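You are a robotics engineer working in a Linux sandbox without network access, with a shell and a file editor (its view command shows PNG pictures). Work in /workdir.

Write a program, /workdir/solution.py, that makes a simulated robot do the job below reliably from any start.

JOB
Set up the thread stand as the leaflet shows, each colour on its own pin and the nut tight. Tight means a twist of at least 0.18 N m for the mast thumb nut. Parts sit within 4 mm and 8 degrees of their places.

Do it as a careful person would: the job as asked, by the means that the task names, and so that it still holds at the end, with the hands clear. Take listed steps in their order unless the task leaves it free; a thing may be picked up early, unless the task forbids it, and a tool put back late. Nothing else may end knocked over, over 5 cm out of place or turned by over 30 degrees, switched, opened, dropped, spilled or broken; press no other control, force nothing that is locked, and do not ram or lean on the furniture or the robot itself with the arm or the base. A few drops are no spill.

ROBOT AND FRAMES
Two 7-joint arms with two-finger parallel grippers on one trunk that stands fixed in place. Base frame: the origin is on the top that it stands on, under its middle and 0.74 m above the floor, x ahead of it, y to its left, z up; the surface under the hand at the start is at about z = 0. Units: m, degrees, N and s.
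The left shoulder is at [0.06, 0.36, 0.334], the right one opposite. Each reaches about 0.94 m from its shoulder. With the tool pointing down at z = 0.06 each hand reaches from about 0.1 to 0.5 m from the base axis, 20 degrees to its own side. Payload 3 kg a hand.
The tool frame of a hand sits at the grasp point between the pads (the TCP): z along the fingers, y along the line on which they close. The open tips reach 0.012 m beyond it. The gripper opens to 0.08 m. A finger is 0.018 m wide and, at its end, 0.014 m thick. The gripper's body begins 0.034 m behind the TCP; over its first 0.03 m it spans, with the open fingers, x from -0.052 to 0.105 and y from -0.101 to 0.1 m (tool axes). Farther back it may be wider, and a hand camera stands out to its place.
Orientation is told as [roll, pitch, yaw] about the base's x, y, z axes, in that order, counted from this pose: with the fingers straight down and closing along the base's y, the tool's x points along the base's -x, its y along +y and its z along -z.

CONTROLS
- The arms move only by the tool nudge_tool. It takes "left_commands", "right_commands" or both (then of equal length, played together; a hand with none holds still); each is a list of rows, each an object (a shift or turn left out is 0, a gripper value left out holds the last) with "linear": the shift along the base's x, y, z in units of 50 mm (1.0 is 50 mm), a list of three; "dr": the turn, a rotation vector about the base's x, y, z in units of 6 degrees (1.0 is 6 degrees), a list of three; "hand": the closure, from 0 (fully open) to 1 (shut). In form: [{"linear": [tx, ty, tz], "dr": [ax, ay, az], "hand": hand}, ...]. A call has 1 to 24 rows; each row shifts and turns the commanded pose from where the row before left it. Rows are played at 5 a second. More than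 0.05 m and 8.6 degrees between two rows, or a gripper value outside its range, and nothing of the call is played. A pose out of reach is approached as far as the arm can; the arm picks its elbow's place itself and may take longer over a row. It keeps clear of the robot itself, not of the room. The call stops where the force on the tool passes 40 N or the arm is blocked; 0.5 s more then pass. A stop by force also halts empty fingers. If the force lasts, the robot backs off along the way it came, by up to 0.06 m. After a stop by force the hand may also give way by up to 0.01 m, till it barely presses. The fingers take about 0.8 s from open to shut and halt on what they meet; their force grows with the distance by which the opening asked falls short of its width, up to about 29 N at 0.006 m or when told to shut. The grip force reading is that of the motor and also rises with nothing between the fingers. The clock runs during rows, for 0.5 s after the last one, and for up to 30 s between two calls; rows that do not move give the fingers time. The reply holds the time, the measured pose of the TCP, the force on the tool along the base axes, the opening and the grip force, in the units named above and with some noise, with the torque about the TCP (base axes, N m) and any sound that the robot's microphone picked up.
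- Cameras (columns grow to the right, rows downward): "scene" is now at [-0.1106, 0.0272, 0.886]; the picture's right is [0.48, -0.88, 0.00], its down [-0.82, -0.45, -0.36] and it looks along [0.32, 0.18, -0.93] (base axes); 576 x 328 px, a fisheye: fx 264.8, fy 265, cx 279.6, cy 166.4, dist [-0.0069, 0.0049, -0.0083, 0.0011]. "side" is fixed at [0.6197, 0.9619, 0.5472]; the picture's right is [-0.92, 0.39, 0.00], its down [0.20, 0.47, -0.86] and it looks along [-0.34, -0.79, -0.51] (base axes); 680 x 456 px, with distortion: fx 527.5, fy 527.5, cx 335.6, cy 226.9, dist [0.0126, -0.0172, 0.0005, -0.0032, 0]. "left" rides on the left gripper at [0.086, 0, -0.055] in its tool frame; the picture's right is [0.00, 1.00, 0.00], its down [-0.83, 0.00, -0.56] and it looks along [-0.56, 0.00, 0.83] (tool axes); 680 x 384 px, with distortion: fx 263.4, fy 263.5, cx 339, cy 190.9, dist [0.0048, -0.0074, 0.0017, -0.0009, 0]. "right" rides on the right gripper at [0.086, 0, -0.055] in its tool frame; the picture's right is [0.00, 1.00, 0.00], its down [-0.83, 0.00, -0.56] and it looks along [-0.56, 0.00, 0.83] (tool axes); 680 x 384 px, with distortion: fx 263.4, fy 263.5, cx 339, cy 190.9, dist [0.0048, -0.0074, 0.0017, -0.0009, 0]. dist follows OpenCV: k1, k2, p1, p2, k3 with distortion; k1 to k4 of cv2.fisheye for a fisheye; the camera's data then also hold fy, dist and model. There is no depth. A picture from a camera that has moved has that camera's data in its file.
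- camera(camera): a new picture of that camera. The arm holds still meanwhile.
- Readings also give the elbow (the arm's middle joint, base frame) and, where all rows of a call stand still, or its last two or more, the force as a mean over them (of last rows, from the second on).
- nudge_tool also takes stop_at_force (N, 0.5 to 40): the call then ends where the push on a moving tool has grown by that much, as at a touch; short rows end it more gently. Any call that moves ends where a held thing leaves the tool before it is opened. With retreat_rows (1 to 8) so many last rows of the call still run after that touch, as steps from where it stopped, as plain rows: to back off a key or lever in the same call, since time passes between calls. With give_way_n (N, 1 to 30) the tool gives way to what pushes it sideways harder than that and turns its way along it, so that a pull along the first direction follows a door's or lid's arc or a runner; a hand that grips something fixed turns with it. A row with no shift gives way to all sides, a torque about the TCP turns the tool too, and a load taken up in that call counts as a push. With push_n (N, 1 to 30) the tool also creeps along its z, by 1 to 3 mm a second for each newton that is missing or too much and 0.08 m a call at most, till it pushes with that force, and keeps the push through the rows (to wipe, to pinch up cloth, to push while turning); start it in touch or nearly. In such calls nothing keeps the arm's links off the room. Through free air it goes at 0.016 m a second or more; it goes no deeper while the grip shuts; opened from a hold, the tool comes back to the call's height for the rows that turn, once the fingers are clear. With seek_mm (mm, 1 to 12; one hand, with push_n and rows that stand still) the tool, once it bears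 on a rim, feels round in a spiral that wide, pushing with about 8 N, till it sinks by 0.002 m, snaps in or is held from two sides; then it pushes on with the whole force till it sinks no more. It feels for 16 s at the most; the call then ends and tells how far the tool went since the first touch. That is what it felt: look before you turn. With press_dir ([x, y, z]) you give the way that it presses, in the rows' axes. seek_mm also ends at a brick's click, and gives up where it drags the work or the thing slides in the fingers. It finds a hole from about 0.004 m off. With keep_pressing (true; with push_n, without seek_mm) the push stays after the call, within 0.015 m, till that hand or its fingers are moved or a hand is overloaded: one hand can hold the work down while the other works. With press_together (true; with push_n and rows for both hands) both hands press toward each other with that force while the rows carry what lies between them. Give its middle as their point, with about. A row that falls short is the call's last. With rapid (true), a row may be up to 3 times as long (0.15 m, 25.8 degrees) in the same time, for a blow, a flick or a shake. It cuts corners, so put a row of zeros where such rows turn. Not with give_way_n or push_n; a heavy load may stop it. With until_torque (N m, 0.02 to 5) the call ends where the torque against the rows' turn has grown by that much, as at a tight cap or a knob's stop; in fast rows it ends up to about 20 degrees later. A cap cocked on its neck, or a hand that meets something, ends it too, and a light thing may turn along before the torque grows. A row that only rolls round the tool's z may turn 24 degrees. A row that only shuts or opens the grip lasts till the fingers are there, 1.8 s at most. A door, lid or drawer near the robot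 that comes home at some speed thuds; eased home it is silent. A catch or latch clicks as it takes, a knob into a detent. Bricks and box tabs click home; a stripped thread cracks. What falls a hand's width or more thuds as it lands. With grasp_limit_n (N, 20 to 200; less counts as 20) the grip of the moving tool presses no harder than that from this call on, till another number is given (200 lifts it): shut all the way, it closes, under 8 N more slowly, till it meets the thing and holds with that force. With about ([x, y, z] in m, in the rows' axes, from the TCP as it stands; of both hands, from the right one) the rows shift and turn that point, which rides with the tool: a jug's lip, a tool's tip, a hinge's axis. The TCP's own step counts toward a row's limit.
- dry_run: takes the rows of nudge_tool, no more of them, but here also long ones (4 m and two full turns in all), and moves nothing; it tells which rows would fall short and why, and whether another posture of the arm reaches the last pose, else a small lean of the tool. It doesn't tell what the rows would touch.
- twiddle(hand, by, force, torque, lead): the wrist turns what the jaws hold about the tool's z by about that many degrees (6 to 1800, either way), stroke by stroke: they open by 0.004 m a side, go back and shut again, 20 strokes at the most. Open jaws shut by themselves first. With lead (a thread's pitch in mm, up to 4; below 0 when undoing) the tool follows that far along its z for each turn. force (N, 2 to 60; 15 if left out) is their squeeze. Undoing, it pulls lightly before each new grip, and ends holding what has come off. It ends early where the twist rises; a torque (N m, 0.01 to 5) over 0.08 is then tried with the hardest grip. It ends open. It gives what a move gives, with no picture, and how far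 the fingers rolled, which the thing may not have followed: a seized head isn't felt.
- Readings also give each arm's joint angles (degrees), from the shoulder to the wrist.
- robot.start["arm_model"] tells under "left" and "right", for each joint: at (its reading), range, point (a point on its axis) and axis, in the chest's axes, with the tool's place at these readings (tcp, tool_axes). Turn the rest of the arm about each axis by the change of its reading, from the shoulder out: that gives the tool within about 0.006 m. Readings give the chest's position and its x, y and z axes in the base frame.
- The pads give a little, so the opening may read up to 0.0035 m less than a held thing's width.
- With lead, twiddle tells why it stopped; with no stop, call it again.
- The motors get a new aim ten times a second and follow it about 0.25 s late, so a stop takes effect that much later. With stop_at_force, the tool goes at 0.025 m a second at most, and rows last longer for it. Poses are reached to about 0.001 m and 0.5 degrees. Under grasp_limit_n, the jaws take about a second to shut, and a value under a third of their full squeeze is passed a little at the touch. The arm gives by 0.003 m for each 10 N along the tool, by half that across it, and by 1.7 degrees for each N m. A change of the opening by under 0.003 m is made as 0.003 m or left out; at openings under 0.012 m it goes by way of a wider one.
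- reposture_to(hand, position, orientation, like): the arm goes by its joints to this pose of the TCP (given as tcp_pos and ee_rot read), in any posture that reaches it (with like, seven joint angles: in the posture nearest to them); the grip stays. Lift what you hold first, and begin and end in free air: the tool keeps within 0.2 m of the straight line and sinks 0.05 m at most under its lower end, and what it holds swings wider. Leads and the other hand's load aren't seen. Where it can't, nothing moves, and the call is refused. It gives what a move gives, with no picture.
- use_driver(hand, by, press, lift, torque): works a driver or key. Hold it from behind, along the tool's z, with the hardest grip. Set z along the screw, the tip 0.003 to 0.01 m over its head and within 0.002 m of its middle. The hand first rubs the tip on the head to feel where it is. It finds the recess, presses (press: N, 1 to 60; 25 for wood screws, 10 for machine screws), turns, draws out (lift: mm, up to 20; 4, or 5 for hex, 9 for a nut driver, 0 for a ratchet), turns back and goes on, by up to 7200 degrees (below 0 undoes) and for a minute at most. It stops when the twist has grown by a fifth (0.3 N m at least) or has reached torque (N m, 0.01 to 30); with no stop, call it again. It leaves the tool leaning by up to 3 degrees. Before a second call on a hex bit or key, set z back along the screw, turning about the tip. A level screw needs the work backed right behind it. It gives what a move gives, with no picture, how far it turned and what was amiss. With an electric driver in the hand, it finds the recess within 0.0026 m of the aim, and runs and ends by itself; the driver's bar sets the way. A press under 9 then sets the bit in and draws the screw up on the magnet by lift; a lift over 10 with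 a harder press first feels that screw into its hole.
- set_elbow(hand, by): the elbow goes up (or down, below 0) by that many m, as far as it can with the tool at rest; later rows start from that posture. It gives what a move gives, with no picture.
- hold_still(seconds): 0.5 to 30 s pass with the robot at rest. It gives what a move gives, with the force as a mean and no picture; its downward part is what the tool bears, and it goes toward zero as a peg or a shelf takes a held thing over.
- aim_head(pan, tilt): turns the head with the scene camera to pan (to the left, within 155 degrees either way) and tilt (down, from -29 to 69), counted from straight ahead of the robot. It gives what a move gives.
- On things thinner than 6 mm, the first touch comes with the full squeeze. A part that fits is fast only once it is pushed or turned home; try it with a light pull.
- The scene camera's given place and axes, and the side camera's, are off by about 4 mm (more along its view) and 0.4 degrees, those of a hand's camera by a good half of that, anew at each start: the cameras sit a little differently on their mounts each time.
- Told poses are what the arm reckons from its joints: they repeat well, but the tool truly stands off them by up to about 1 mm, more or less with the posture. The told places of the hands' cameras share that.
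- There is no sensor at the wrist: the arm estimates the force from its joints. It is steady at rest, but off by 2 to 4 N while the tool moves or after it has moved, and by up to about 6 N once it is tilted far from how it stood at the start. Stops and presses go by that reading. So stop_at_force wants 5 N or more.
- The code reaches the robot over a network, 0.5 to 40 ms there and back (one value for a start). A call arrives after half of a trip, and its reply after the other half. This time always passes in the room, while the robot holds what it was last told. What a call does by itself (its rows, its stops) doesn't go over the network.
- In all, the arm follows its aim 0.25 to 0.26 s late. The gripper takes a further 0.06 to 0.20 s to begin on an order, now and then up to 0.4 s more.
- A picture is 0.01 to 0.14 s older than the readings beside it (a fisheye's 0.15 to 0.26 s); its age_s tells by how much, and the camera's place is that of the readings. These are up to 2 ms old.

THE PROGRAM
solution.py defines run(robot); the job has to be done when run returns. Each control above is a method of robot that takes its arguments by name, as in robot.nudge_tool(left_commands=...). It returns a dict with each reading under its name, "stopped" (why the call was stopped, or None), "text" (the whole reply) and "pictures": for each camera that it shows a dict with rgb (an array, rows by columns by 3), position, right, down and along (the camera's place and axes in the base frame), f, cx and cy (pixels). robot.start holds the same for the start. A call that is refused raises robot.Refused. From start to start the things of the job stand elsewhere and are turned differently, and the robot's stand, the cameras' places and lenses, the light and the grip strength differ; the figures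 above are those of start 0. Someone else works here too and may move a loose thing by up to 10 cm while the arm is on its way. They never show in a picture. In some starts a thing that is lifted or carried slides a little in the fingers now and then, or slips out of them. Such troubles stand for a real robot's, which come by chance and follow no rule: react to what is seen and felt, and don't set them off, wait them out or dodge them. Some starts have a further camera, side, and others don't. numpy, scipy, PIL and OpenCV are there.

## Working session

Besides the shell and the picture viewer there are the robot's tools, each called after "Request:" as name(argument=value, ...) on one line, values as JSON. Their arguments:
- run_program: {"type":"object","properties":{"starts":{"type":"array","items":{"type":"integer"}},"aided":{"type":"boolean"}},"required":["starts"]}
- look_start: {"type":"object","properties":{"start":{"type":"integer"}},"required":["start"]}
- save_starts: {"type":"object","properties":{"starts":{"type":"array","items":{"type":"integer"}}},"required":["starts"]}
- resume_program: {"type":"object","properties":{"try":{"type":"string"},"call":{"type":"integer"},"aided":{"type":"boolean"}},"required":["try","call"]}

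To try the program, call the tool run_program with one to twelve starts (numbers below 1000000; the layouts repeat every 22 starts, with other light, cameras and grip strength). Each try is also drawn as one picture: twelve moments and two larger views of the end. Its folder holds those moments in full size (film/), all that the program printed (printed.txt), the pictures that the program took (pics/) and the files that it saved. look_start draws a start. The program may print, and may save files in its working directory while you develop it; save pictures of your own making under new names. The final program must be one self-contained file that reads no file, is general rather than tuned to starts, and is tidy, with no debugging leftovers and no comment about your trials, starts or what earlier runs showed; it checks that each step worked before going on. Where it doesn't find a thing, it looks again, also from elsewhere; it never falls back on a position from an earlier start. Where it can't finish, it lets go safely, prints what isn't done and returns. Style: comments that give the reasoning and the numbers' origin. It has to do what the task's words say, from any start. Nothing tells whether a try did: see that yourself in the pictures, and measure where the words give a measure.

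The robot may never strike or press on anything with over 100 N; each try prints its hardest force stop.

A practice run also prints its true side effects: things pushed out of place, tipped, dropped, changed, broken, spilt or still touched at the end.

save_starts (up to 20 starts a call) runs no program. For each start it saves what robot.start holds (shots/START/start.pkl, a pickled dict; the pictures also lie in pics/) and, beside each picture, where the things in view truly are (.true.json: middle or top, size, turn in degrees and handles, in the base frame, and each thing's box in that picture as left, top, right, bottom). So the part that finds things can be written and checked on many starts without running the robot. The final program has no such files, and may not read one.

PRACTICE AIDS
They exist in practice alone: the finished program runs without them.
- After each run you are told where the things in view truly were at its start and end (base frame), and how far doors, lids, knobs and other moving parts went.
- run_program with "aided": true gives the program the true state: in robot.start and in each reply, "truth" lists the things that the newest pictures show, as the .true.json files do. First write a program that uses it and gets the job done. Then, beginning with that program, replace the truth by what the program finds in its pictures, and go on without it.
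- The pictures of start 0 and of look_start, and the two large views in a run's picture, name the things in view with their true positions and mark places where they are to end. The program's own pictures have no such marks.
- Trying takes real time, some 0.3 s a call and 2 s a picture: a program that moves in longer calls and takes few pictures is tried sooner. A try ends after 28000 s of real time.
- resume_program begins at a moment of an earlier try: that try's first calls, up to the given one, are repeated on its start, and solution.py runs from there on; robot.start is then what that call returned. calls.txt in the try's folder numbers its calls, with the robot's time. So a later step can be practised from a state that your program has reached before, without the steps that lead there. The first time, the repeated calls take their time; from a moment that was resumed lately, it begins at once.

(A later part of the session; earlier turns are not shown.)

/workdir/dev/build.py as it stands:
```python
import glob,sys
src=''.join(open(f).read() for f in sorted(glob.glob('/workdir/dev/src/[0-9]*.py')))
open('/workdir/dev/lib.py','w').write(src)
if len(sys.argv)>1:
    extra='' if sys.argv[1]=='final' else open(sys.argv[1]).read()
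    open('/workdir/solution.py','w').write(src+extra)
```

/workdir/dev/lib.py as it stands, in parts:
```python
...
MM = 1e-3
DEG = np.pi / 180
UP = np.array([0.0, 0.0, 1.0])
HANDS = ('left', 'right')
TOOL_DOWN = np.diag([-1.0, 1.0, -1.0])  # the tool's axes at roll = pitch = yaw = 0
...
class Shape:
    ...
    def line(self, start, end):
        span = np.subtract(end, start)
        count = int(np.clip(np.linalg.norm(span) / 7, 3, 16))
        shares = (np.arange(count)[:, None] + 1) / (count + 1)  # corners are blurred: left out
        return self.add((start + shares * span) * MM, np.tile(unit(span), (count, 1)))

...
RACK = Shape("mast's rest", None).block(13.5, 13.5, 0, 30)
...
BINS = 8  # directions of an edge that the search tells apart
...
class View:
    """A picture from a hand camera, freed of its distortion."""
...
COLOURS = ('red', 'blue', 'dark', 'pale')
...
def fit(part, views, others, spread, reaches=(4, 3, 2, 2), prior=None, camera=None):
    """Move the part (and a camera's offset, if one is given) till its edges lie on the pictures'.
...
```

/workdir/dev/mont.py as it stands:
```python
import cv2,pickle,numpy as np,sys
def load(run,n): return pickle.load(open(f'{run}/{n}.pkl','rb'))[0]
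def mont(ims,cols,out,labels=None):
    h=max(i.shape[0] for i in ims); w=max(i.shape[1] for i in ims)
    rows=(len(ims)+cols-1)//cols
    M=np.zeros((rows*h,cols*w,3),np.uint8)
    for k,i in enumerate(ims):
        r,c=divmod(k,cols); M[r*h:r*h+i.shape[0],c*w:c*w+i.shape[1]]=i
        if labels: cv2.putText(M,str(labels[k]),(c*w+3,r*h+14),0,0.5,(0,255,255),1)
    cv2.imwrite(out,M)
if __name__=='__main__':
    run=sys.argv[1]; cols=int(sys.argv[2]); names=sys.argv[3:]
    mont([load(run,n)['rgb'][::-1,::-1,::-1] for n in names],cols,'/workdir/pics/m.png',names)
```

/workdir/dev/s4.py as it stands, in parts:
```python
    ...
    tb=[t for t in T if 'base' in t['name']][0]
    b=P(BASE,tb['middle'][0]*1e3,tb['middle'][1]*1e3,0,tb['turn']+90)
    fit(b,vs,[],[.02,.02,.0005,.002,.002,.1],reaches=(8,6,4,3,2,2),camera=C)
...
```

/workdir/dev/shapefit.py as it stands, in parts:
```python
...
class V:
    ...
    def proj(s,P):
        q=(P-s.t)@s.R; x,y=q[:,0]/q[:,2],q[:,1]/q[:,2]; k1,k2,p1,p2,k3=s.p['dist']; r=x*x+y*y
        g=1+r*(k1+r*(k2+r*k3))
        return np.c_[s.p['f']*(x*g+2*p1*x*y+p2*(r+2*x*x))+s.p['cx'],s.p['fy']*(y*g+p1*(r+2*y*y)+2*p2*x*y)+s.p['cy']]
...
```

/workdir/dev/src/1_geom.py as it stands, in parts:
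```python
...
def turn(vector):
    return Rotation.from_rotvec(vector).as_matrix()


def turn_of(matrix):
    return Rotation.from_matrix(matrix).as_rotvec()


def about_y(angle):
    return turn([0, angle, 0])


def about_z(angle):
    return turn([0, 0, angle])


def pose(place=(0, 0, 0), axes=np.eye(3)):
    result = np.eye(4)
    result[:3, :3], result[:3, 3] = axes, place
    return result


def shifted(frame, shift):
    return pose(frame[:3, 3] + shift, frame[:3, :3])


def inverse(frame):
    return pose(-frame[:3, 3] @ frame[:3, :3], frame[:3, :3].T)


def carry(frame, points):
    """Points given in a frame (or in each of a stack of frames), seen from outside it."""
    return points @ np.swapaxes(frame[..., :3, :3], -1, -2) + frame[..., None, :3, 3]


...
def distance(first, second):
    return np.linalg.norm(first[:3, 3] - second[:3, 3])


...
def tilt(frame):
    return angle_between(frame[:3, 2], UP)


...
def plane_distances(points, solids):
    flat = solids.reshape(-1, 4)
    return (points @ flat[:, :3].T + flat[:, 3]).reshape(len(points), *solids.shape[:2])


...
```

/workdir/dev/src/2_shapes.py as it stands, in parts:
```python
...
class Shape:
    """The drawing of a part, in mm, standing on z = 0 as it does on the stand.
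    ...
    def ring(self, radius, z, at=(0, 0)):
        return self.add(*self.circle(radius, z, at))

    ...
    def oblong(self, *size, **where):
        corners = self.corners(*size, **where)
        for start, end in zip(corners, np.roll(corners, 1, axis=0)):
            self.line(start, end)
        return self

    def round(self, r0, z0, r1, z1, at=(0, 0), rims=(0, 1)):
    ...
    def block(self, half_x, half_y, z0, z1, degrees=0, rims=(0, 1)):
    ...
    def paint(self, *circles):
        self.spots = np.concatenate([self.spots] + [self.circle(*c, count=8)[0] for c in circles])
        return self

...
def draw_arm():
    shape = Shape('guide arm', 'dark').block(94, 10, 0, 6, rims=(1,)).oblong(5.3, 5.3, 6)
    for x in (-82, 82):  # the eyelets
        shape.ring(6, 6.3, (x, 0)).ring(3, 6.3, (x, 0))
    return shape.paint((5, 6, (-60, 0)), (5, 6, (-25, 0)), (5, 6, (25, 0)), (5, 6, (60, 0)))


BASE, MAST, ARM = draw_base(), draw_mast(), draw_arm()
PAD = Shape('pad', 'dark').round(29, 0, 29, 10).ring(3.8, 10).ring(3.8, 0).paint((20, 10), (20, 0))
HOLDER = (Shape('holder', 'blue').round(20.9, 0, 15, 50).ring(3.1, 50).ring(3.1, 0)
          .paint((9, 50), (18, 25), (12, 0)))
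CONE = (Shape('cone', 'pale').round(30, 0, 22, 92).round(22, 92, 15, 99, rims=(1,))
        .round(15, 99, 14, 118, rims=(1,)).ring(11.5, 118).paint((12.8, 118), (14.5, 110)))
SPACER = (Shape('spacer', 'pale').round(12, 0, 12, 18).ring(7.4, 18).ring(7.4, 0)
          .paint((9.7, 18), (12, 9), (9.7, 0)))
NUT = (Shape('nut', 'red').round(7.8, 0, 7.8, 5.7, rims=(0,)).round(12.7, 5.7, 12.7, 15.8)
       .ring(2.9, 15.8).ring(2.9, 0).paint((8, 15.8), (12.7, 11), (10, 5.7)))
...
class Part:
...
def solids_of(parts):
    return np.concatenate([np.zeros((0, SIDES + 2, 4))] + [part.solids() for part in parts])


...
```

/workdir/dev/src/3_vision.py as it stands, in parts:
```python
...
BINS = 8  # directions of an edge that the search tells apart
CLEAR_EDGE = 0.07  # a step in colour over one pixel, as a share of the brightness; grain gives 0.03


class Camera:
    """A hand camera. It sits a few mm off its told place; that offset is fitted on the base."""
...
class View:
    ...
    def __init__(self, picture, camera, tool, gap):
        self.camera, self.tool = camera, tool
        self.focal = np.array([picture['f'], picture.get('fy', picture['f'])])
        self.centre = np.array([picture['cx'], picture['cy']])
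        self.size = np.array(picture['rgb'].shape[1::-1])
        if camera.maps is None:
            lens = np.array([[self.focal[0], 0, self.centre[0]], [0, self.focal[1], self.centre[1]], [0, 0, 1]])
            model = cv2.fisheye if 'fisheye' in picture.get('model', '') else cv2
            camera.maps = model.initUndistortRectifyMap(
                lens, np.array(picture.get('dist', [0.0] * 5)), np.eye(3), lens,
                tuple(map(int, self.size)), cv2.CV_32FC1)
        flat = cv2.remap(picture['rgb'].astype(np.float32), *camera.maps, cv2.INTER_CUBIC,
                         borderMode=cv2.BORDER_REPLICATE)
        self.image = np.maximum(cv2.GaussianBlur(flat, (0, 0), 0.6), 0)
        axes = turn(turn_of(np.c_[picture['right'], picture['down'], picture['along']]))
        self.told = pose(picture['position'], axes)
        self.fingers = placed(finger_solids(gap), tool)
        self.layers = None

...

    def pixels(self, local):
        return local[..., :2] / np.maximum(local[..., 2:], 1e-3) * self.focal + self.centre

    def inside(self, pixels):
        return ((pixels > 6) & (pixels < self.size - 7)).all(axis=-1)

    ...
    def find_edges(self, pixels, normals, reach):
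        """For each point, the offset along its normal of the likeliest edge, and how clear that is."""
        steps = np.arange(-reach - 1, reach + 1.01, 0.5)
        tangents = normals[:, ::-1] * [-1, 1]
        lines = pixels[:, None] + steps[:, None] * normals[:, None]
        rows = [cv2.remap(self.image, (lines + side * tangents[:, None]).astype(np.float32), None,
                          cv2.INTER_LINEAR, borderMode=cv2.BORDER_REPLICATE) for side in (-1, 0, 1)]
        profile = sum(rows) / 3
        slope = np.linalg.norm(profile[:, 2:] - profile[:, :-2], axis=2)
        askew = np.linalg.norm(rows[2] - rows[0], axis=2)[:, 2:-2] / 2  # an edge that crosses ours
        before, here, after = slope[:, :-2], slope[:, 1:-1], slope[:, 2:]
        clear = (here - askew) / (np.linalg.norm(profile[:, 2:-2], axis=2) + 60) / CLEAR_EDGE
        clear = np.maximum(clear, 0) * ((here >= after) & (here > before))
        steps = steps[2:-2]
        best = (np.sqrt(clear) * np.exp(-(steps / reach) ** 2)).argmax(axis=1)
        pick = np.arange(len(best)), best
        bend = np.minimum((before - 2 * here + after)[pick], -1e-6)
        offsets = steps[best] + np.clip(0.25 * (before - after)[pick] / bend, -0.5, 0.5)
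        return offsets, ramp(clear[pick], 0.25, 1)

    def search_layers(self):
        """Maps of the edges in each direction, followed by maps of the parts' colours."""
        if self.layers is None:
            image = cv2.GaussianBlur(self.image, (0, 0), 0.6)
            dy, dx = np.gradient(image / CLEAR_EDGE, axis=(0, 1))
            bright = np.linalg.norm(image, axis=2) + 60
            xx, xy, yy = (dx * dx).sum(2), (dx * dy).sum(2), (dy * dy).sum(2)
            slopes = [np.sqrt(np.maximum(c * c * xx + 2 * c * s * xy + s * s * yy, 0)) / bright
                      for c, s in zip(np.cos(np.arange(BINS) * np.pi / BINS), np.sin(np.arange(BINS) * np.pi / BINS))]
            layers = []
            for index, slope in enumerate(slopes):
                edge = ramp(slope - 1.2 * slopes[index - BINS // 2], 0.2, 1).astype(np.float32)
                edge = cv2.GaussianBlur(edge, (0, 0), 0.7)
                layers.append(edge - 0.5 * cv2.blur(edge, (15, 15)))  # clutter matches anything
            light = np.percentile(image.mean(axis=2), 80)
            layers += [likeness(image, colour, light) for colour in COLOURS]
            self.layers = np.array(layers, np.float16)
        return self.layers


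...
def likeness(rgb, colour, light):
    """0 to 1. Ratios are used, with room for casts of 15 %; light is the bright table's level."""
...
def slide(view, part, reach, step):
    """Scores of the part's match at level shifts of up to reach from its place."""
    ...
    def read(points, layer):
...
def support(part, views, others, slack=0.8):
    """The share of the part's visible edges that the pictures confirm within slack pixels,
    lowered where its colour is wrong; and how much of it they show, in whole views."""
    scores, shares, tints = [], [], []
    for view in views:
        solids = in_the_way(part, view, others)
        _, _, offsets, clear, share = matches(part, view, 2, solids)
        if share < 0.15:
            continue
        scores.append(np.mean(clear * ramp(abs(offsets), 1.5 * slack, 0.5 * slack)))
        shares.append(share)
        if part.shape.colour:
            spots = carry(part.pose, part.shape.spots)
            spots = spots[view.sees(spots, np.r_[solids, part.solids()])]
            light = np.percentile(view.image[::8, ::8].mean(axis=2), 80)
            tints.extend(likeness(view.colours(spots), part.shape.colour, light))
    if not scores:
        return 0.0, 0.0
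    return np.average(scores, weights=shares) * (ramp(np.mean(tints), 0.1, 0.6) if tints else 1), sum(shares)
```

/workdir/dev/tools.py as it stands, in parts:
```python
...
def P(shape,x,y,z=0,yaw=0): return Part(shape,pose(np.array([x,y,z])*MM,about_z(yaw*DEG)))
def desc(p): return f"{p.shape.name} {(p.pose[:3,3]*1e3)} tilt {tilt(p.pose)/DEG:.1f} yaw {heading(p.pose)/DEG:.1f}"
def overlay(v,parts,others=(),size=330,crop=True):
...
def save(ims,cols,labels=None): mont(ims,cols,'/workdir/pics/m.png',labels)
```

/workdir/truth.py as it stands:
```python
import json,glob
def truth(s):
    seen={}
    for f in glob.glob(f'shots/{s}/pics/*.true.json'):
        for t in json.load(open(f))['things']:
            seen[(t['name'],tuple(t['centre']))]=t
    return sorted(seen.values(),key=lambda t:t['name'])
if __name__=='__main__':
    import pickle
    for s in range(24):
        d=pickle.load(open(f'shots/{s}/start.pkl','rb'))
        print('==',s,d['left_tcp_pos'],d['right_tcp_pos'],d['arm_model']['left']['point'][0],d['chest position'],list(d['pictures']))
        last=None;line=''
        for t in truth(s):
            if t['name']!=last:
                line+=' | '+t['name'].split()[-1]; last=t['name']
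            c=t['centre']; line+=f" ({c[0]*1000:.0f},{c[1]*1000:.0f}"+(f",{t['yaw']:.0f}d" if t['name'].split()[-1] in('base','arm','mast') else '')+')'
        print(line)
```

```bash
cd /workdir && sed -i "s#f'shots/#f'/workdir/shots/#" truth.py && cd dev && sed -i "s/\['middle'\]/['centre']/g; s/\['turn'\]/['yaw']/" s4.py && time python3 s4.py
```

```text
006_start22 base [347.3 152.9   0.7] tilt 0.2 yaw 1.5 [ 0.3  0.2  4.4 -3.4 -4.9 -1.1] 4
006_start24 base [354.3 -51.    1.3] tilt 0.2 yaw 0.0 [ 1.2  1.   3.8 -3.5  3.  -5.2] 3
006_start27 base [354.9  48.9   0.2] tilt 0.2 yaw -0.1 [ 0.3 -2.5  4.1 -1.1 -3.9 -2.9] 4
007_start34 base [367.3  58.9   1.1] tilt 0.2 yaw -0.6 [ 2.3  1.1  0.4  1.5 -1.8  3.1] 3
007_start37 base [355.5 149.9   0.6] tilt 0.1 yaw 0.0 [ 4.8  0.2  0.3 -2.7  0.2 -2.4] 4
007_start41 base [355.7   0.8   0.7] tilt 0.1 yaw 0.1 [ 0.7 -0.9 -3.5 -1.5 -0.6 -2.4] 3
[ 27.5  10.   30.8  22.5  98.5 104.   14.5  13.   10.2 118. ] 0.7229902047328152
[ 28.   11.   30.8  22.5  98.5 104.   14.5  13.3  10.2 118. ] 0.731337918872185
[ 27.8  11.   30.8  22.5  99.  104.   14.5  13.2  10.  118. ] 0.7390924458052637
real	0m12.467s
user	0m12.085s
sys	0m0.198s
```

View /workdir/pics/m.png

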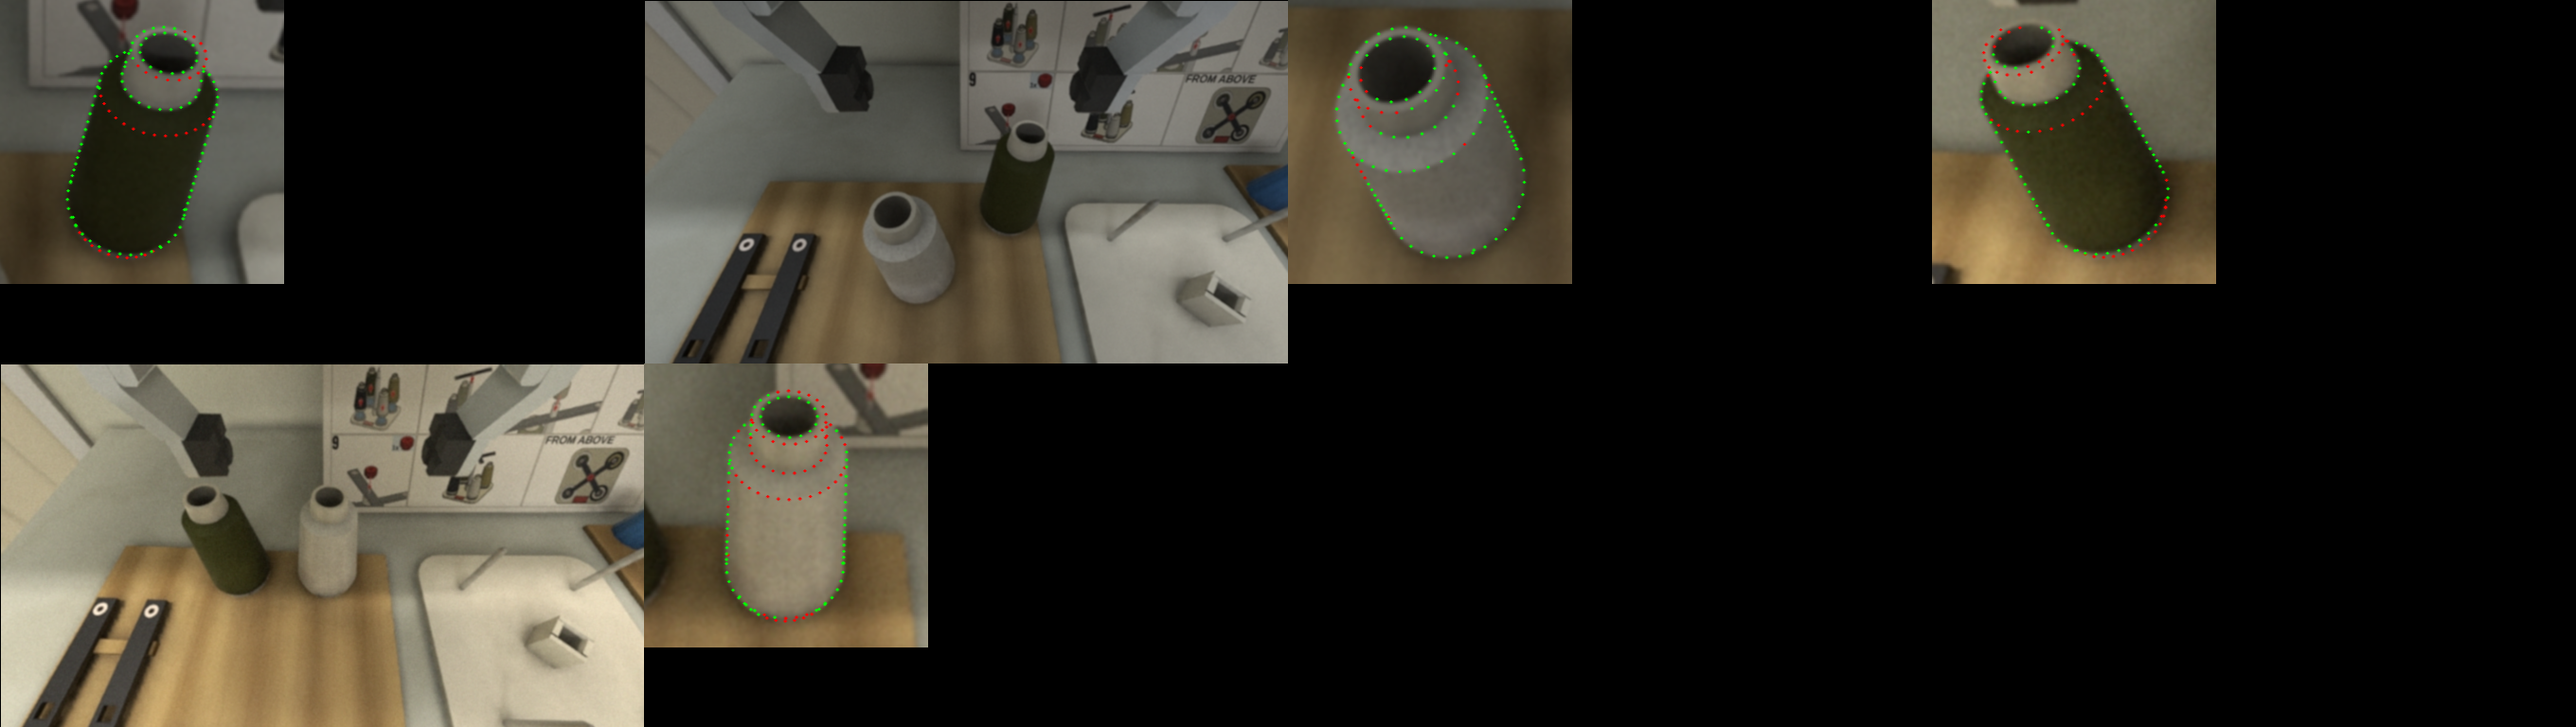

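```bash
cd /workdir/dev && python3 - <<'E'
import re
s=open('src/2_shapes.py').read()
s=s.replace("""CONE = (Shape('cone', 'pale').round(30, 0, 22, 92).round(22, 92, 15, 99, rims=(1,))
        .round(15, 99, 14, 118, rims=(1,)).ring(11.5, 118).paint((12.8, 118), (14.5, 110)))""",
"""CONE = (Shape('cone', 'pale').round(27.8, 0, 26.4, 11, rims=(0,)).round(30.8, 11, 22.5, 99)
        .round(22.5, 99, 14.5, 104, rims=(1,)).round(14.5, 104, 13, 118, rims=(1,))
        .ring(10, 118).paint((11.5, 118), (13.8, 111)))""")
s=s.replace("block(94, 10, 0, 6, rims=(1,)).oblong(5.3, 5.3, 6)","block(93.5, 9.9, 0, 6.2, rims=(1,)).oblong(5.3, 5.3, 6.2)")
s=s.replace("shape.ring(6, 6.3, (x, 0)).ring(3, 6.3, (x, 0))","shape.ring(6.1, 6.5, (x, 0)).ring(2.7, 6.5, (x, 0))")
s=s.replace("paint((5, 6, (-60, 0)), (5, 6, (-25, 0)), (5, 6, (25, 0)), (5, 6, (60, 0)))","paint((5, 6.2, (-60, 0)), (5, 6.2, (60, 0)))")
open('src/2_shapes.py','w').write(s)
E
cat > src/4_search.py <<'E'
# -------------------------------------------------------------------- search

TILE = 0.09  # the table is searched in squares; a part looks much the same within one
TABLE = (0.02, 0.62, -0.72, 0.78)  # x and y ranges in which the arms can get at a part
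RESTING = [0.02, 0.02, 0.005, 8 * DEG, 8 * DEG, 10 * DEG]  # on the table, a board or a board's edge
LEVEL = [0.02, 0.02, MM, 0.3 * DEG, 0.3 * DEG, 10 * DEG]
FOUND = 0.42  # true parts score 0.5 to 0.9, and clutter up to about 0.3


def resting_poses(shape, fallen):
    """The ways in which a part stands (or has fallen), with its colour over the origin."""
    def turned(degrees, step, axes=np.eye(3)):
        return [about_z(angle * DEG) @ axes for angle in np.arange(0, degrees, step)]

    if not fallen:
        ways = {BASE: turned(360, 4), ARM: turned(180, 3), MAST: turned(90, 30)}.get(shape, [np.eye(3)])
    elif shape in (BASE, ARM, PAD):
        ways = []
    elif shape is MAST:
        ways = turned(360, 3, about_y(np.pi / 2))
    else:  # on its side, tipped by its taper, or upside down
        taper = {HOLDER: 6.7, CONE: 5.4}.get(shape, 0)
        ways = turned(360, 10, about_y((90 + taper) * DEG)) + [about_y(np.pi)]
    level = {BASE: 0, ARM: 12 * MM}.get(shape, 5 * MM)  # the boards are 8 mm thick
    middle = shape.spots.mean(axis=0) if shape is BASE else UP * shape.height / 2
    return [pose([*-(axes @ middle)[:2], level - (shape.bulk @ axes[2]).min()], axes) for axes in ways]


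def candidates(shape, ways, view, area):
    """The best places of each tile by the coarse search in one view, as (score, pose)."""
    found, eye = [], view.pose[:3, 3]
    layers = view.search_layers()
    for x in np.arange(area[0] + TILE / 2, area[1] + TILE / 2, TILE):
        for y in np.arange(area[2] + TILE / 2, area[3] + TILE / 2, TILE):
            corners = np.r_[Shape.corners(TILE / 2, TILE / 2, 0, (x, y)), [[x, y, 0.01]]]
            pixels = view.pixels(carry(inverse(view.pose), corners))
            if not view.inside(pixels).any() or np.hypot(x - eye[0], y - eye[1]) > 1.4 * eye[2]:
                continue
            if shape.colour in ('red', 'blue'):  # rare colours: most tiles can be passed over
                low, high = np.clip([pixels.min(axis=0) - 30, pixels.max(axis=0) + 30], 0, 9999).astype(int)
                if layers[BINS + COLOURS.index(shape.colour), low[1]:high[1], low[0]:high[0]].max(initial=0) < 0.5:
                    continue
            best = []
            for way in ways:
                part = Part(shape, shifted(way, [x, y, 0]))
                shifts, scores = slide(view, part, TILE / 2, 3 * MM)
                for _ in range(2):
                    peak = scores.argmax()
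                    best.append((scores[peak], shifted(part.pose, shifts[peak])))
                    scores[np.linalg.norm(shifts - shifts[peak], axis=1) < 0.025] = 0
            found += sorted(best, key=lambda entry: -entry[0])[:4]
    return sorted(found, key=lambda entry: -entry[0])


def overlap(part, others):
    """Whether a good share of the part would lie inside other things."""
    core = 0.7 * part.shape.bulk + 0.3 * UP * part.shape.height / 2
    solids = solids_of([other for other in others if other is not part])
    if part.shape is BASE or len(solids) == 0:
        return False
    return np.mean(plane_distances(carry(part.pose, core), solids).max(axis=2).min(axis=1) < 0) > 0.15


def lowest(part):
    return carry(part.pose, part.shape.bulk)[:, 2].min()


def search(shape, count, views, others, area=TABLE, fallen=False):
    """Up to count parts of a shape that are not among the others, best first."""
    ways, found, tried = resting_poses(shape, fallen), [], []
    for view in views if ways else []:
        fresh = [Part(shape, frame) for score, frame in candidates(shape, ways, view, area) if score > 0.08]
        budget = 2 * count + 4
        for part in fresh:
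            if budget == 0 or overlap(part, others + [known for score, known in found if score > 0.6]):
                continue
            if any(distance(part.pose, old) < 5 * MM and abs(part.pose - old).max() < 0.05 for old in tried):
                continue
            budget -= 1
            tried.append(part.pose)
            start, spread = part.pose, LEVEL if shape is BASE else RESTING
            fit(part, [view], others, LEVEL, reaches=(6, 4, 3) if shape is BASE else (3,))
            fit(part, views, others, spread, reaches=(6, 4, 3, 2), prior=start)
            score, shown = support(part, views, others, slack=1.5 if shape is BASE else 1)
            if score > FOUND and shown > 0.9 and -6 * MM < lowest(part) < 0.03 and not overlap(part, others):
                found.append((score, part))
        ranked, found = sorted(found, key=lambda entry: -entry[0]), []
        for score, part in ranked:
            if not any(np.linalg.norm(part.middle - known.middle) < 0.018 or overlap(part, [known])
                       for _, known in found):
                found.append((score, part))
        if sum(score > 0.62 for score, _ in found) >= count:
            break
    for score, part in found:
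        part.score = score
    return [part for _, part in found[:count + 2]]


E
python3 build.py; cat > t2.py <<'E'
from tools import *
from truth import truth
import glob
runs=sorted(r.split('/')[-1] for r in glob.glob('/workdir/runs/00[67]_start*'))
sel=[int(a) for a in sys.argv[1:]]
KEY={BASE:'base',CONE:'overlock',HOLDER:'holder',PAD:'pad',ARM:'guide',MAST:'mast'}
for run in runs:
    s=int(run[-2:])
    if sel and s not in sel: continue
    T=truth(s%22);C={'L':Camera(),'R':Camera()}
    V={h+str(i):view(run,h+str(i),C[h]) for h in 'LR' for i in range(5)}
    top=[V[n] for n in('L1','R1','L2','R2','L0','R0')]
    t=time.time();bs=search(BASE,1,top,[]);line=f'{s} base {[round(b.score,2) for b in bs]} {time.time()-t:.0f}s'
    b=bs[0]
    for h in'LR': fit(Part(BASE,b.pose),[V[h+str(i)] for i in range(5)],[],LEVEL,reaches=(8,6,4,3,2,2),camera=C[h])
    parts=[b]
    for sh,n in((CONE,4),(HOLDER,4),(ARM,2),(PAD,4),(MAST,1),(NUT,1),(SPACER,1)):
        t=time.time();f=search(sh,n,top,parts)
        if sh is NUT:
            g=search(sh,n,top,parts,fallen=True);f=sorted(f+g,key=lambda p:-p.score)
        tr=[np.array(x['centre']) for x in T if sh in KEY and KEY[sh] in x['name']]
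        line+=f' | {sh.name[:4]}'
        for i,p in enumerate(f):
            e=min([np.linalg.norm(p.middle-x) for x in tr],default=0)*1e3
            line+=(' /' if i==n else ' ')+f'{p.score*100:.0f}'+(f'(e{e:.0f})' if e>3 else '')+(f'(t{tilt(p.pose)/DEG:.0f})' if tilt(p.pose)>5*DEG else '')
        if len(f)<n: line+=' MISSING'
        line+=f' {time.time()-t:.0f}s';parts+=f[:n]
    print(line,flush=True)
    pickle.dump([(p.shape.name,p.pose) for p in parts],open(f'/tmp/lay{s%22}.pkl','wb'))
E
export OMP_NUM_THREADS=1; python3 t2.py 22 25 & python3 t2.py 34 43; wait
```

```text
22 base [np.float64(0.78)] 1s | cone 87 86 71 63 1s | hold 86(e3) 84(e3) 74(e3) 69(e5) 0s | guid 86 86 8s | pad 74(t9) 67(t9) 65(t10) 62(t10) 1s | mast 58(e495)(t7) /57(e430) 55(e3) 4s | nut 72 /49(t161) 7s | spac 69 1s
34 base [np.float64(0.84)] 2s | cone 77 75(e4)(t7) 68(e3) 58 5s | hold 83 80 78 73 0s | guid 91 89 9s | pad 92 91 89(t16) 62(e5)(t11) 3s | mast 52(e6) /45(e379) 4s | nut 78(t8) /51(t55) 6s | spac 83 1s
25 base [np.float64(0.63)] 2s | cone 83 83 55 53 5s | hold 83 79 70 67 0s | guid 87 82 8s | pad 80 80 80 70(e4)(t9) 1s | mast 44(e395) 4s | nut 62(t90) /49(t19) 2s | spac 85 1s
43 base [np.float64(0.71)] 4s | cone 85 84 64 60 5s | hold 77(t17) 73 70 69 0s | guid 88 83 8s | pad 74 72 72(e4) 70 1s | mast 45(e126)(t16) 4s | nut 64(t5) /48(t178) 6s | spac 65 1s
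```

```bash
cd /workdir/dev && cat > t3.py <<'E'
from tools import *
from truth import truth
ims=[];lab=[]
for run in('006_start22','006_start25','007_start43'):
    s=int(run[-2:]);T=truth(s%22);C=Camera()
    V=[view(run,'R'+str(i),C) for i in range(6)]
    tb=[t for t in T if 'base' in t['name']][0]
    b=P(BASE,tb['centre'][0]*1e3,tb['centre'][1]*1e3,0,tb['yaw']+90)
    fit(b,V[:5],[],LEVEL,reaches=(8,6,4,3,2,2),camera=C);print(C.offset*1e3,desc(b),[round(support(b,[v],[])[0],2) for v in V])
    tm=[t for t in T if 'mast' in t['name']][0]
    m=P(MAST,tm['centre'][0]*1e3,tm['centre'][1]*1e3,8,tm['yaw']+90);print(desc(m))
    fit(m,V,[],LEVEL);print(desc(m),[np.round(support(m,[v],[]),2).tolist() for v in V])
    r=Part(RACK,m.pose)
    ims+=[overlay(v,[m,r],[],260) for v in (V[0],V[1],V[2])]
    tp=[t for t in T if 'pad' in t['name']][1]
    p=P(PAD,*(np.array(tp['centre'])*1e3-[0,0,5]));fit(p,V[:3],[],LEVEL);print(desc(p),support(p,V[:3],[]));ims+=[overlay(V[1],[p],[],260)]
    fit(p,V[:3],[],RESTING);print(desc(p),support(p,V[:3],[]));ims+=[overlay(V[1],[p],[],260)]
save([i[:260,:260] for i in ims],5)
E
python3 t3.py
```

```text
[-0.5 -1.   1.1 -2.3 -3.2 -0.1] base [347.1 154.5  -0.7] tilt 0.2 yaw 1.5 [np.float64(0.95), np.float64(0.9), np.float64(0.85), np.float64(0.87), np.float64(0.77), 0.0]
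mast [ 483. -145.    8.] tilt 0.0 yaw 0.0
mast [ 482.9 -144.9    7.2] tilt 0.2 yaw -0.7 [[0.0, 0.0], [0.74, 1.0], [0.39, 0.42], [0.0, 0.0], [0.0, 0.0], [0.0, 0.0]]
pad [251.8 -99.4   6.7] tilt 0.1 yaw 0.0 (np.float64(0.9178337886667679), np.float64(3.0))
pad [251.8 -99.4   6.7] tilt 0.6 yaw 0.1 (np.float64(0.9243757906271934), np.float64(3.0))
[-0.4 -1.  -2.3  0.6  5.7 -1. ] base [355.1 -48.8   0.2] tilt 0.3 yaw 0.2 [np.float64(0.81), np.float64(0.79), np.float64(0.82), np.float64(0.78), np.float64(0.65), 0.0]
mast [ 483. -345.    8.] tilt 0.0 yaw 0.0
mast [ 483.8 -343.6    9.2] tilt 0.5 yaw -1.1 [[0.22, 0.71], [0.54, 1.0], [0.26, 0.42], [0.0, 0.0], [0.0, 0.0], [0.0, 0.0]]
pad [ 221.  -298.6    7.1] tilt 0.2 yaw 0.0 (np.float64(0.7682019813997677), np.float64(3.0))
pad [ 221.1 -298.6    7.1] tilt 1.5 yaw 0.1 (np.float64(0.7688436062252748), np.float64(3.0))
[-0.8 -0.   2.9 -1.8 -2.6  0.2] base [356.2 -44.6  -0.7] tilt 0.2 yaw 1.2 [np.float64(0.82), np.float64(0.82), np.float64(0.8), np.float64(0.77), np.float64(0.66), 0.0]
mast [ 483. -345.    8.] tilt 0.0 yaw 0.0
mast [ 483.4 -344.2    7.2] tilt 0.2 yaw 0.8 [[0.29, 0.71], [0.47, 1.0], [0.27, 0.42], [0.0, 0.0], [0.0, 0.0], [0.0, 0.0]]
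pad [ 256.9 -287.6    6.2] tilt 0.2 yaw 0.0 (np.float64(0.7301239573586781), np.float64(3.0))
pad [ 256.9 -287.7    5.9] tilt 2.0 yaw 0.1 (np.float64(0.7337649667987831), np.float64(3.0))
```

View /workdir/pics/m.png

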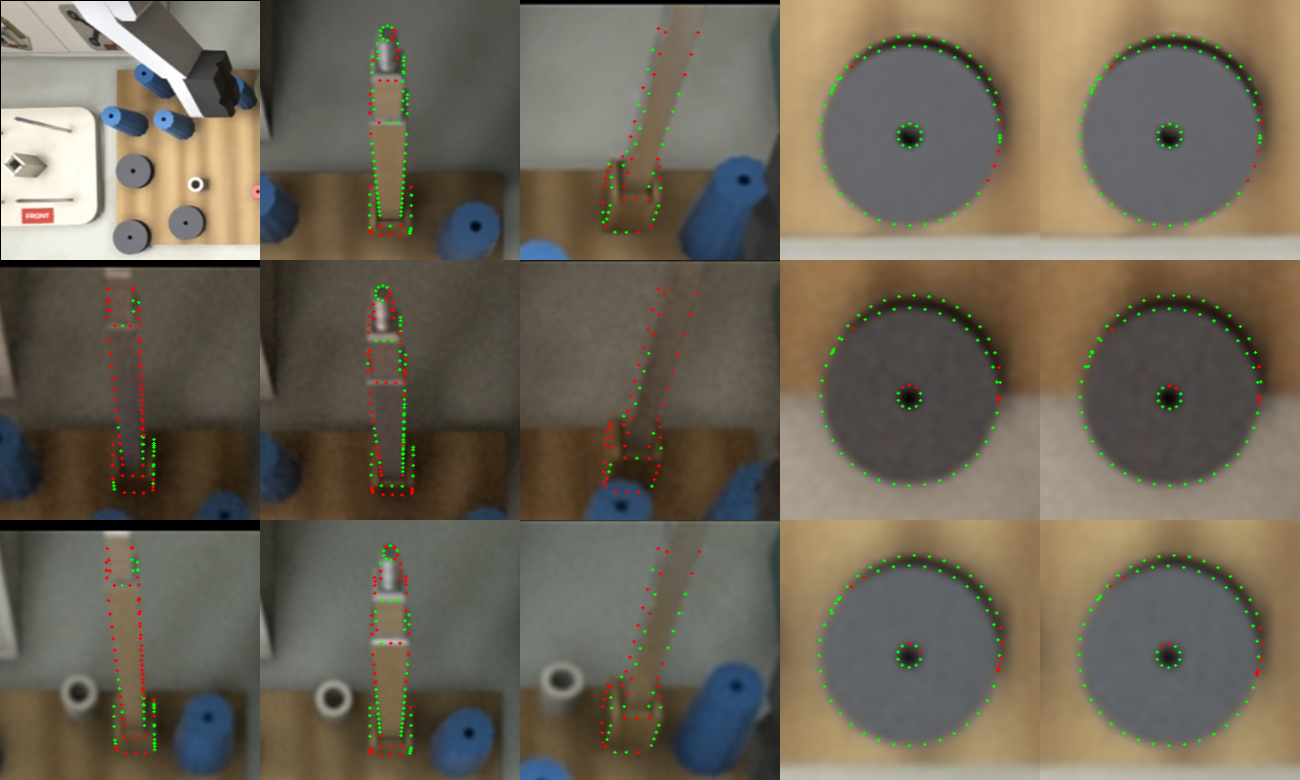

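```bash
cd /workdir/dev && python3 - <<'E'
s=open('src/3_vision.py').read()
s=s.replace("""CLEAR_EDGE = 0.07  # a step in colour over one pixel, as a share of the brightness; grain gives 0.03
""","")
s=s.replace("""        axes = turn(turn_of(np.c_[picture""","""        self.grain = np.median(np.linalg.norm(self.image[::3, 1:] - self.image[::3, :-1], axis=2))
        self.light = np.percentile(self.image[::4, ::4].mean(axis=2), 80)  # about the table's level
        axes = turn(turn_of(np.c_[picture""")
s=s.replace("""    def pixels(self, local):""","""    def clear_step(self, colours):
        \"\"\"The change of colour over one pixel that is surely an edge, not grain or shading.\"\"\"
        return 1 + 1.5 * self.grain + 0.025 * np.linalg.norm(colours, axis=-1)

    def pixels(self, local):""")
s=s.replace("(here - askew) / (np.linalg.norm(profile[:, 2:-2], axis=2) + 60) / CLEAR_EDGE","(here - askew) / self.clear_step(profile[:, 2:-2])")
s=s.replace("np.gradient(image / CLEAR_EDGE, axis=(0, 1))","np.gradient(image, axis=(0, 1))").replace("bright = np.linalg.norm(image, axis=2) + 60","bright = self.clear_step(image)")
s=s.replace("""            light = np.percentile(image.mean(axis=2), 80)
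""","").replace("likeness(image, colour, light)","likeness(image, colour, self.light)")
s=s.replace("""            light = np.percentile(view.image[::8, ::8].mean(axis=2), 80)
""","").replace("part.shape.colour, light))","part.shape.colour, view.light))")
open('src/3_vision.py','w').write(s)
s=open('src/4_search.py').read()
s=s.replace("""            fit(part, views, others, spread, reaches=(6, 4, 3, 2), prior=start)
            score, shown = support(part, views, others, slack=1.5 if shape is BASE else 1)
            if score > FOUND and shown > 0.9 and""","""            fit(part, own, others, spread, reaches=(6, 4, 3, 2), prior=start)
            score, shown = support(part, own, others, slack=1.5 if shape is BASE else 1)
            if score > FOUND and shown > 1.15 and""")
s=s.replace("""        budget = 2 * count + 4
""","""        budget = 2 * count + 4
        own = [other for other in views if other.camera is view.camera]  # the arms differ by 2 mm
""")
open('src/4_search.py','w').write(s)
E
python3 build.py; sed -i 's/\[round(b.score,2) for b in bs\]/[int(b.score*100) for b in bs]/' t2.py; export OMP_NUM_THREADS=1; python3 t2.py $(seq 22 32) > /tmp/a & python3 t2.py $(seq 33 43) >/tmp/b; wait; cat /tmp/a /tmp/b | sed 's/ [0-9]*s//g'
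```

```text
22 base [87] | cone 91 88 81 80 | hold 97 97 93 84 | guid 89 88 | pad 99 91 68(e4)(t12) 65(e4)(t12) /50(e293) | mast 75(e8) | nut 86 /57(t173) |pac 90 /48(t22)
23 base [93] | cone 92 91 91 85 | hold 94 91 90 85 | guid 94 92 | pad 96 93 89 84 | mast 70 | nut 85 /62(t178) 54(t78) |pac 88(t5) /49(t15)
24 base [87] | cone 93 93 91 91 | hold 95 93 90 89 | guid 94 94 /43(e164) | pad 96 96 94 68(t12) | mast 71(e5) | nut 91 /68(t175) |pac 96
25 base [86] | cone 86 84 83 68 | hold 88 88 86 81 | guid 90 88 | pad 87 87 72(e3)(t9) 62(e4)(t12) | mast 53 | nut 69(t90) /52(t15) |pac 89(t6)
26 base [95] | cone 96 93 89 86 | hold 97 96 95 94 | guid 97 95 | pad 97 96 94 91(e3) | mast 62(e7) /60(e428) | nut 94(t5) /68(t174) 49(t92) |pac 80 /46(t22)
27 base [89] | cone 92 89 83 80 | hold 96 95 93 90 | guid 91 91 | pad 98 93 66(e4)(t12) 63(e5)(t12) | mast 67(e6) | nut 87 /63(t174) 47(t78) |pac 89 /42(t8)
28 base [90] | cone 94 92 91 80 | hold 94 88 86 86 | guid 94 93 | pad 89 87(e3) 87 63(e6)(t12) /45(e221)(t15) | mast 52(e7) | nut 63(t84) /57 |pac 86(t7) /59
29 base [95] | cone 93(e4) 92(e4) 90 85 | hold 94 92 92 85 | guid 96(e4) 94(e3) | pad 97 97 90 66(e8)(t12) | mast 65(e5) | nut 90 /68(t178) 55(t96) 50(t88) |pac 95
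30 base [91] | cone 92(e5) 92(e4) 84(e4) 76(e5) | hold 92(e4) 91(e4) 91(e4) 86(e5) | guid 92(e5) 92(e5) | pad 96(e5) 95(e6) 90(e5) 88(e6) | mast 63(e6) | nut 91 /68(t174) 58(t82) |pac 86
31 base [91] | cone 94 91 87 77 | hold 95 94 93 91 | guid 94 93 | pad 95 95 89 65(e6)(t13) | mast 61(e6) /61(e429) | nut 82 /60(t87) 55(t166) |pac 90 /47(t25)
32 base [94] | cone 95 93 85 78 | hold 94 93 92 88 | guid 94 91 | pad 98 96 95 92 | mast MISSING | nut 88 /70(t168) |pac 95 /53(t5) 43(t19)
33 base [88] | cone 94(e3) 92 87(e4) 83(e4) | hold 98(e4) 94(e5) 93(e5) 93(e5) | guid 94(e6) 93(e5) | pad 98(e4) 96(e4) 96(e5) 94(e5) | mast MISSING | nut 90 /66(t178) 48(t90) 45(t90) |pac 90(t9) /44(t14)
34 base [89] | cone 88(t9) 86 78 74 | hold 95 92 92 85 | guid 93 90 | pad 97 90 78(e6)(t11) 63(e4)(t12) | mast 76 | nut 90(t7) /65(t171) |pac 94 /46(t8)
35 base [90] | cone 84 83 80 76 | hold 96 96 95 90 | guid 89 89 | pad 95 87 63(e5)(t12) 61(e5)(t12) | mast 70(e6) | nut 88 /61(t173) 56(t88) 46(t100) |pac 92 /53(t15)
36 base [72] | cone 97 92 92 80 | hold 89 88 86 80 | guid 98 94 | pad 99 99 90 89 | mast MISSING | nut 90 /67(t174) 53(t89) |pac 85(t5)
37 base [92] | cone 96 93 90 84 | hold 96 96 96 95 | guid 95 95 | pad 97 89 88 68(e4)(t12) | mast 69(e7) | nut 82 /57(t169) 50(t83) |pac 90 /43(t13)
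38 base [84] | cone 87 86 79 72 | hold 92 89(e3) 87(e4) 83(e4) | guid 91 91 | pad 93(e3) 93(e4) 88(e4) 62(e7)(t12) /47(e301)(t6) | mast 59(e4) | nut 87 /65(t176) 50(t76) |pac 95
39 base [93] | cone 96 93 90 84 | hold 97 97 96 95 | guid 94 93 | pad 94 90 66(t11) 64(t11) | mast 73(e7) | nut 56(t14) /54(t85) 52(t76) |pac 93 /53(t11)
40 base [92] | cone 95(e4) 89(e4) 87(e4) 85(e3) | hold 92 92 92 87 | guid 95(e5) 92(e5) /44(e166) | pad 98(e4) 96 68(e8)(t11) 64(e7)(t12) /55(e299)(t6) 43(e213)(t13) | mast 71 | nut 89 /65(t177) 51(t91) 43(t82) |pac 95 /49(t11) 45(t16)
41 base [91] | cone 93 89(e4) 76(e4) 75 | hold 96 93 89 88 | guid 94(e4) 91(e4) | pad 96(e4) 87(e3) 74(e7)(t6) 64(e8)(t12) | mast 67(e6) | nut 89(t6) /66(t173) |pac 88
42 base [94] | cone 94 94 88 87 | hold 97 96 84 84 | guid 98 96 /62(e491)(t40) | pad 98 97 93 91 /50(e402)(t6) | mast 61(e11) /60(e430) | nut 89 /62(t167) 49(t91) |pac 93
43 base [82] | cone 92 89 86 77 | hold 92 88 84(t17) 83 | guid 92 89 | pad 91 90 89 74(e5) | mast 56(e5) | nut 83(t5) /59(t172) |pac 80
```

```bash
cd /workdir/dev
cat > t4.py <<'E'
from tools import *
def wire(im,proj,lo,hi,fr=np.eye(4),col=(0,255,0)):
    c=np.array([[x,y,z] for x in(lo[0],hi[0]) for y in(lo[1],hi[1]) for z in(lo[2],hi[2])])
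    uv=proj(carry(fr,c))
    for i in range(8):
        for b in(1,2,4):
            if i&b==0: cv2.line(im,tuple((uv[i]*16).astype(int)),tuple((uv[i|b]*16).astype(int)),col,1,cv2.LINE_AA,4)
if __name__=='__main__':
    ims=[]
    for s in range(40):
        st=pickle.load(open(f'../shots/{s}/start.pkl','rb'))
        if 'side' not in st['pictures']: continue
        p=st['pictures']['side'];V=View(p,Camera(),np.eye(4),0)
        for h in HANDS:
            T=pose(st[h+'_tcp_pos'],TOOL_DOWN);pr=lambda X:V.pixels(carry(inverse(V.pose),X))
            c=pr(carry(T,np.array([[.02,0,-.06]])))[0];d=np.linalg.norm(T[:3,3]-V.pose[:3,3])
            if not(60<c[0]<620 and 70<c[1]<400 and d<1.0): continue
            k=d/527*400/.3
            im=cv2.warpAffine(p['rgb'][...,::-1].copy(),np.array([[k,0,200-k*c[0]],[0,k,200-k*c[1]]]),(400,400),flags=cv2.INTER_CUBIC)
            q=lambda X:(pr(X)-c)*k+200
            wire(im,q,[-.032,-.101,-.1],[.032,.101,-.034],T);wire(im,q,[.032,-.025,-.09],[.105,.025,-.034],T,(0,0,255));wire(im,q,[-.052,-.03,-.1],[-.032,.03,-.034],T,(255,0,0))
            ims.append((s,im,(V.pose[:3,3]-T[:3,3]).round(1)))
    print([(a,c.tolist()) for a,b,c in ims]);save([i[1] for i in ims[:8]],4)
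E
python3 t4.py
```

```text
[(3, [-0.3, -0.4, 0.1]), (7, [-0.2, 0.8, 0.3]), (8, [-0.5, -0.5, 0.2]), (9, [-0.5, 0.7, 0.2]), (11, [-0.4, -0.4, 0.2]), (19, [-0.5, -0.8, 0.3]), (23, [-0.0, 0.8, 0.2]), (28, [-0.3, -0.5, 0.1]), (29, [-0.4, 0.8, 0.1]), (31, [-0.4, 0.7, 0.2]), (33, [-0.2, 0.9, 0.2]), (34, [-0.5, 0.8, 0.2]), (35, [-0.5, -0.5, 0.1]), (38, [-0.1, 0.8, 0.2])]
```

View /workdir/pics/m.png

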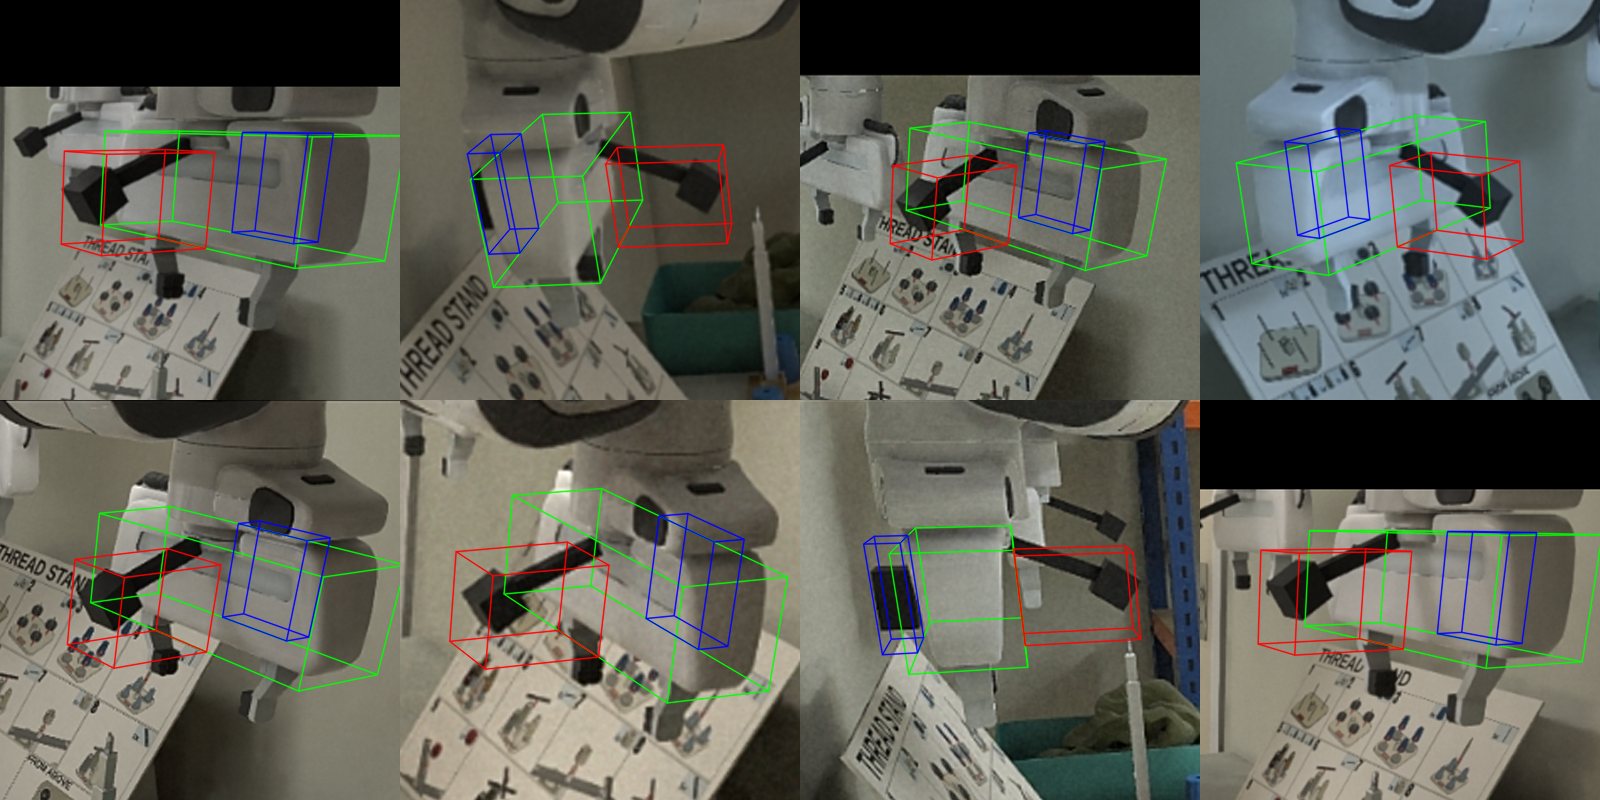

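```bash
cd /workdir/dev && cat > t5.py <<'E'
from tools import *
from t4 import wire
from truth import truth
ims=[]
def ld(s,n):
    st=pickle.load(open(f'../shots/{s}/start.pkl','rb'));return View(st['pictures'][n],Camera(),np.eye(4),0)
for s,V in ((0,ld(0,'side')),(0,view('006_start22','R5',Camera())),(0,view('006_start22','R0',Camera())),(0,view('006_start22','L0',Camera())),(3,ld(3,'side')),(33,ld(33,'side'))):
    m=[t for t in truth(s) if 'mast' in t['name']][0]['centre'];A=pose([m[0],m[1],0])
    im=np.clip(V.image,0,255).astype(np.uint8)[...,::-1].copy();pr=lambda X:np.clip(V.pixels(carry(inverse(V.pose),X)),-3000,3000)
    wire(im,pr,[-.275,-.08,0],[.035,.16,.008],A)
    wire(im,pr,[-.13,-.29,0],[.18,-.10,.085],A,(0,0,255))
    wire(im,pr,[-.28,-.26,0],[-.14,-.105,.05],A,(255,0,0))
    wire(im,pr,[0,.09,0],[.004,.43,.32],A@pose([.06,0,0],about_y(30*DEG)),(0,255,255))
    for y in(-.36,.36):
        wire(im,pr,[-.155,-.095,0],[.075,.095,.14],pose([.06,y,0]),(255,0,255))
    if V.size[1]==384: im=im[::-1,::-1]
    ims.append(im)
save(ims,2)
E
python3 t5.py
```

```text
(no output)
```

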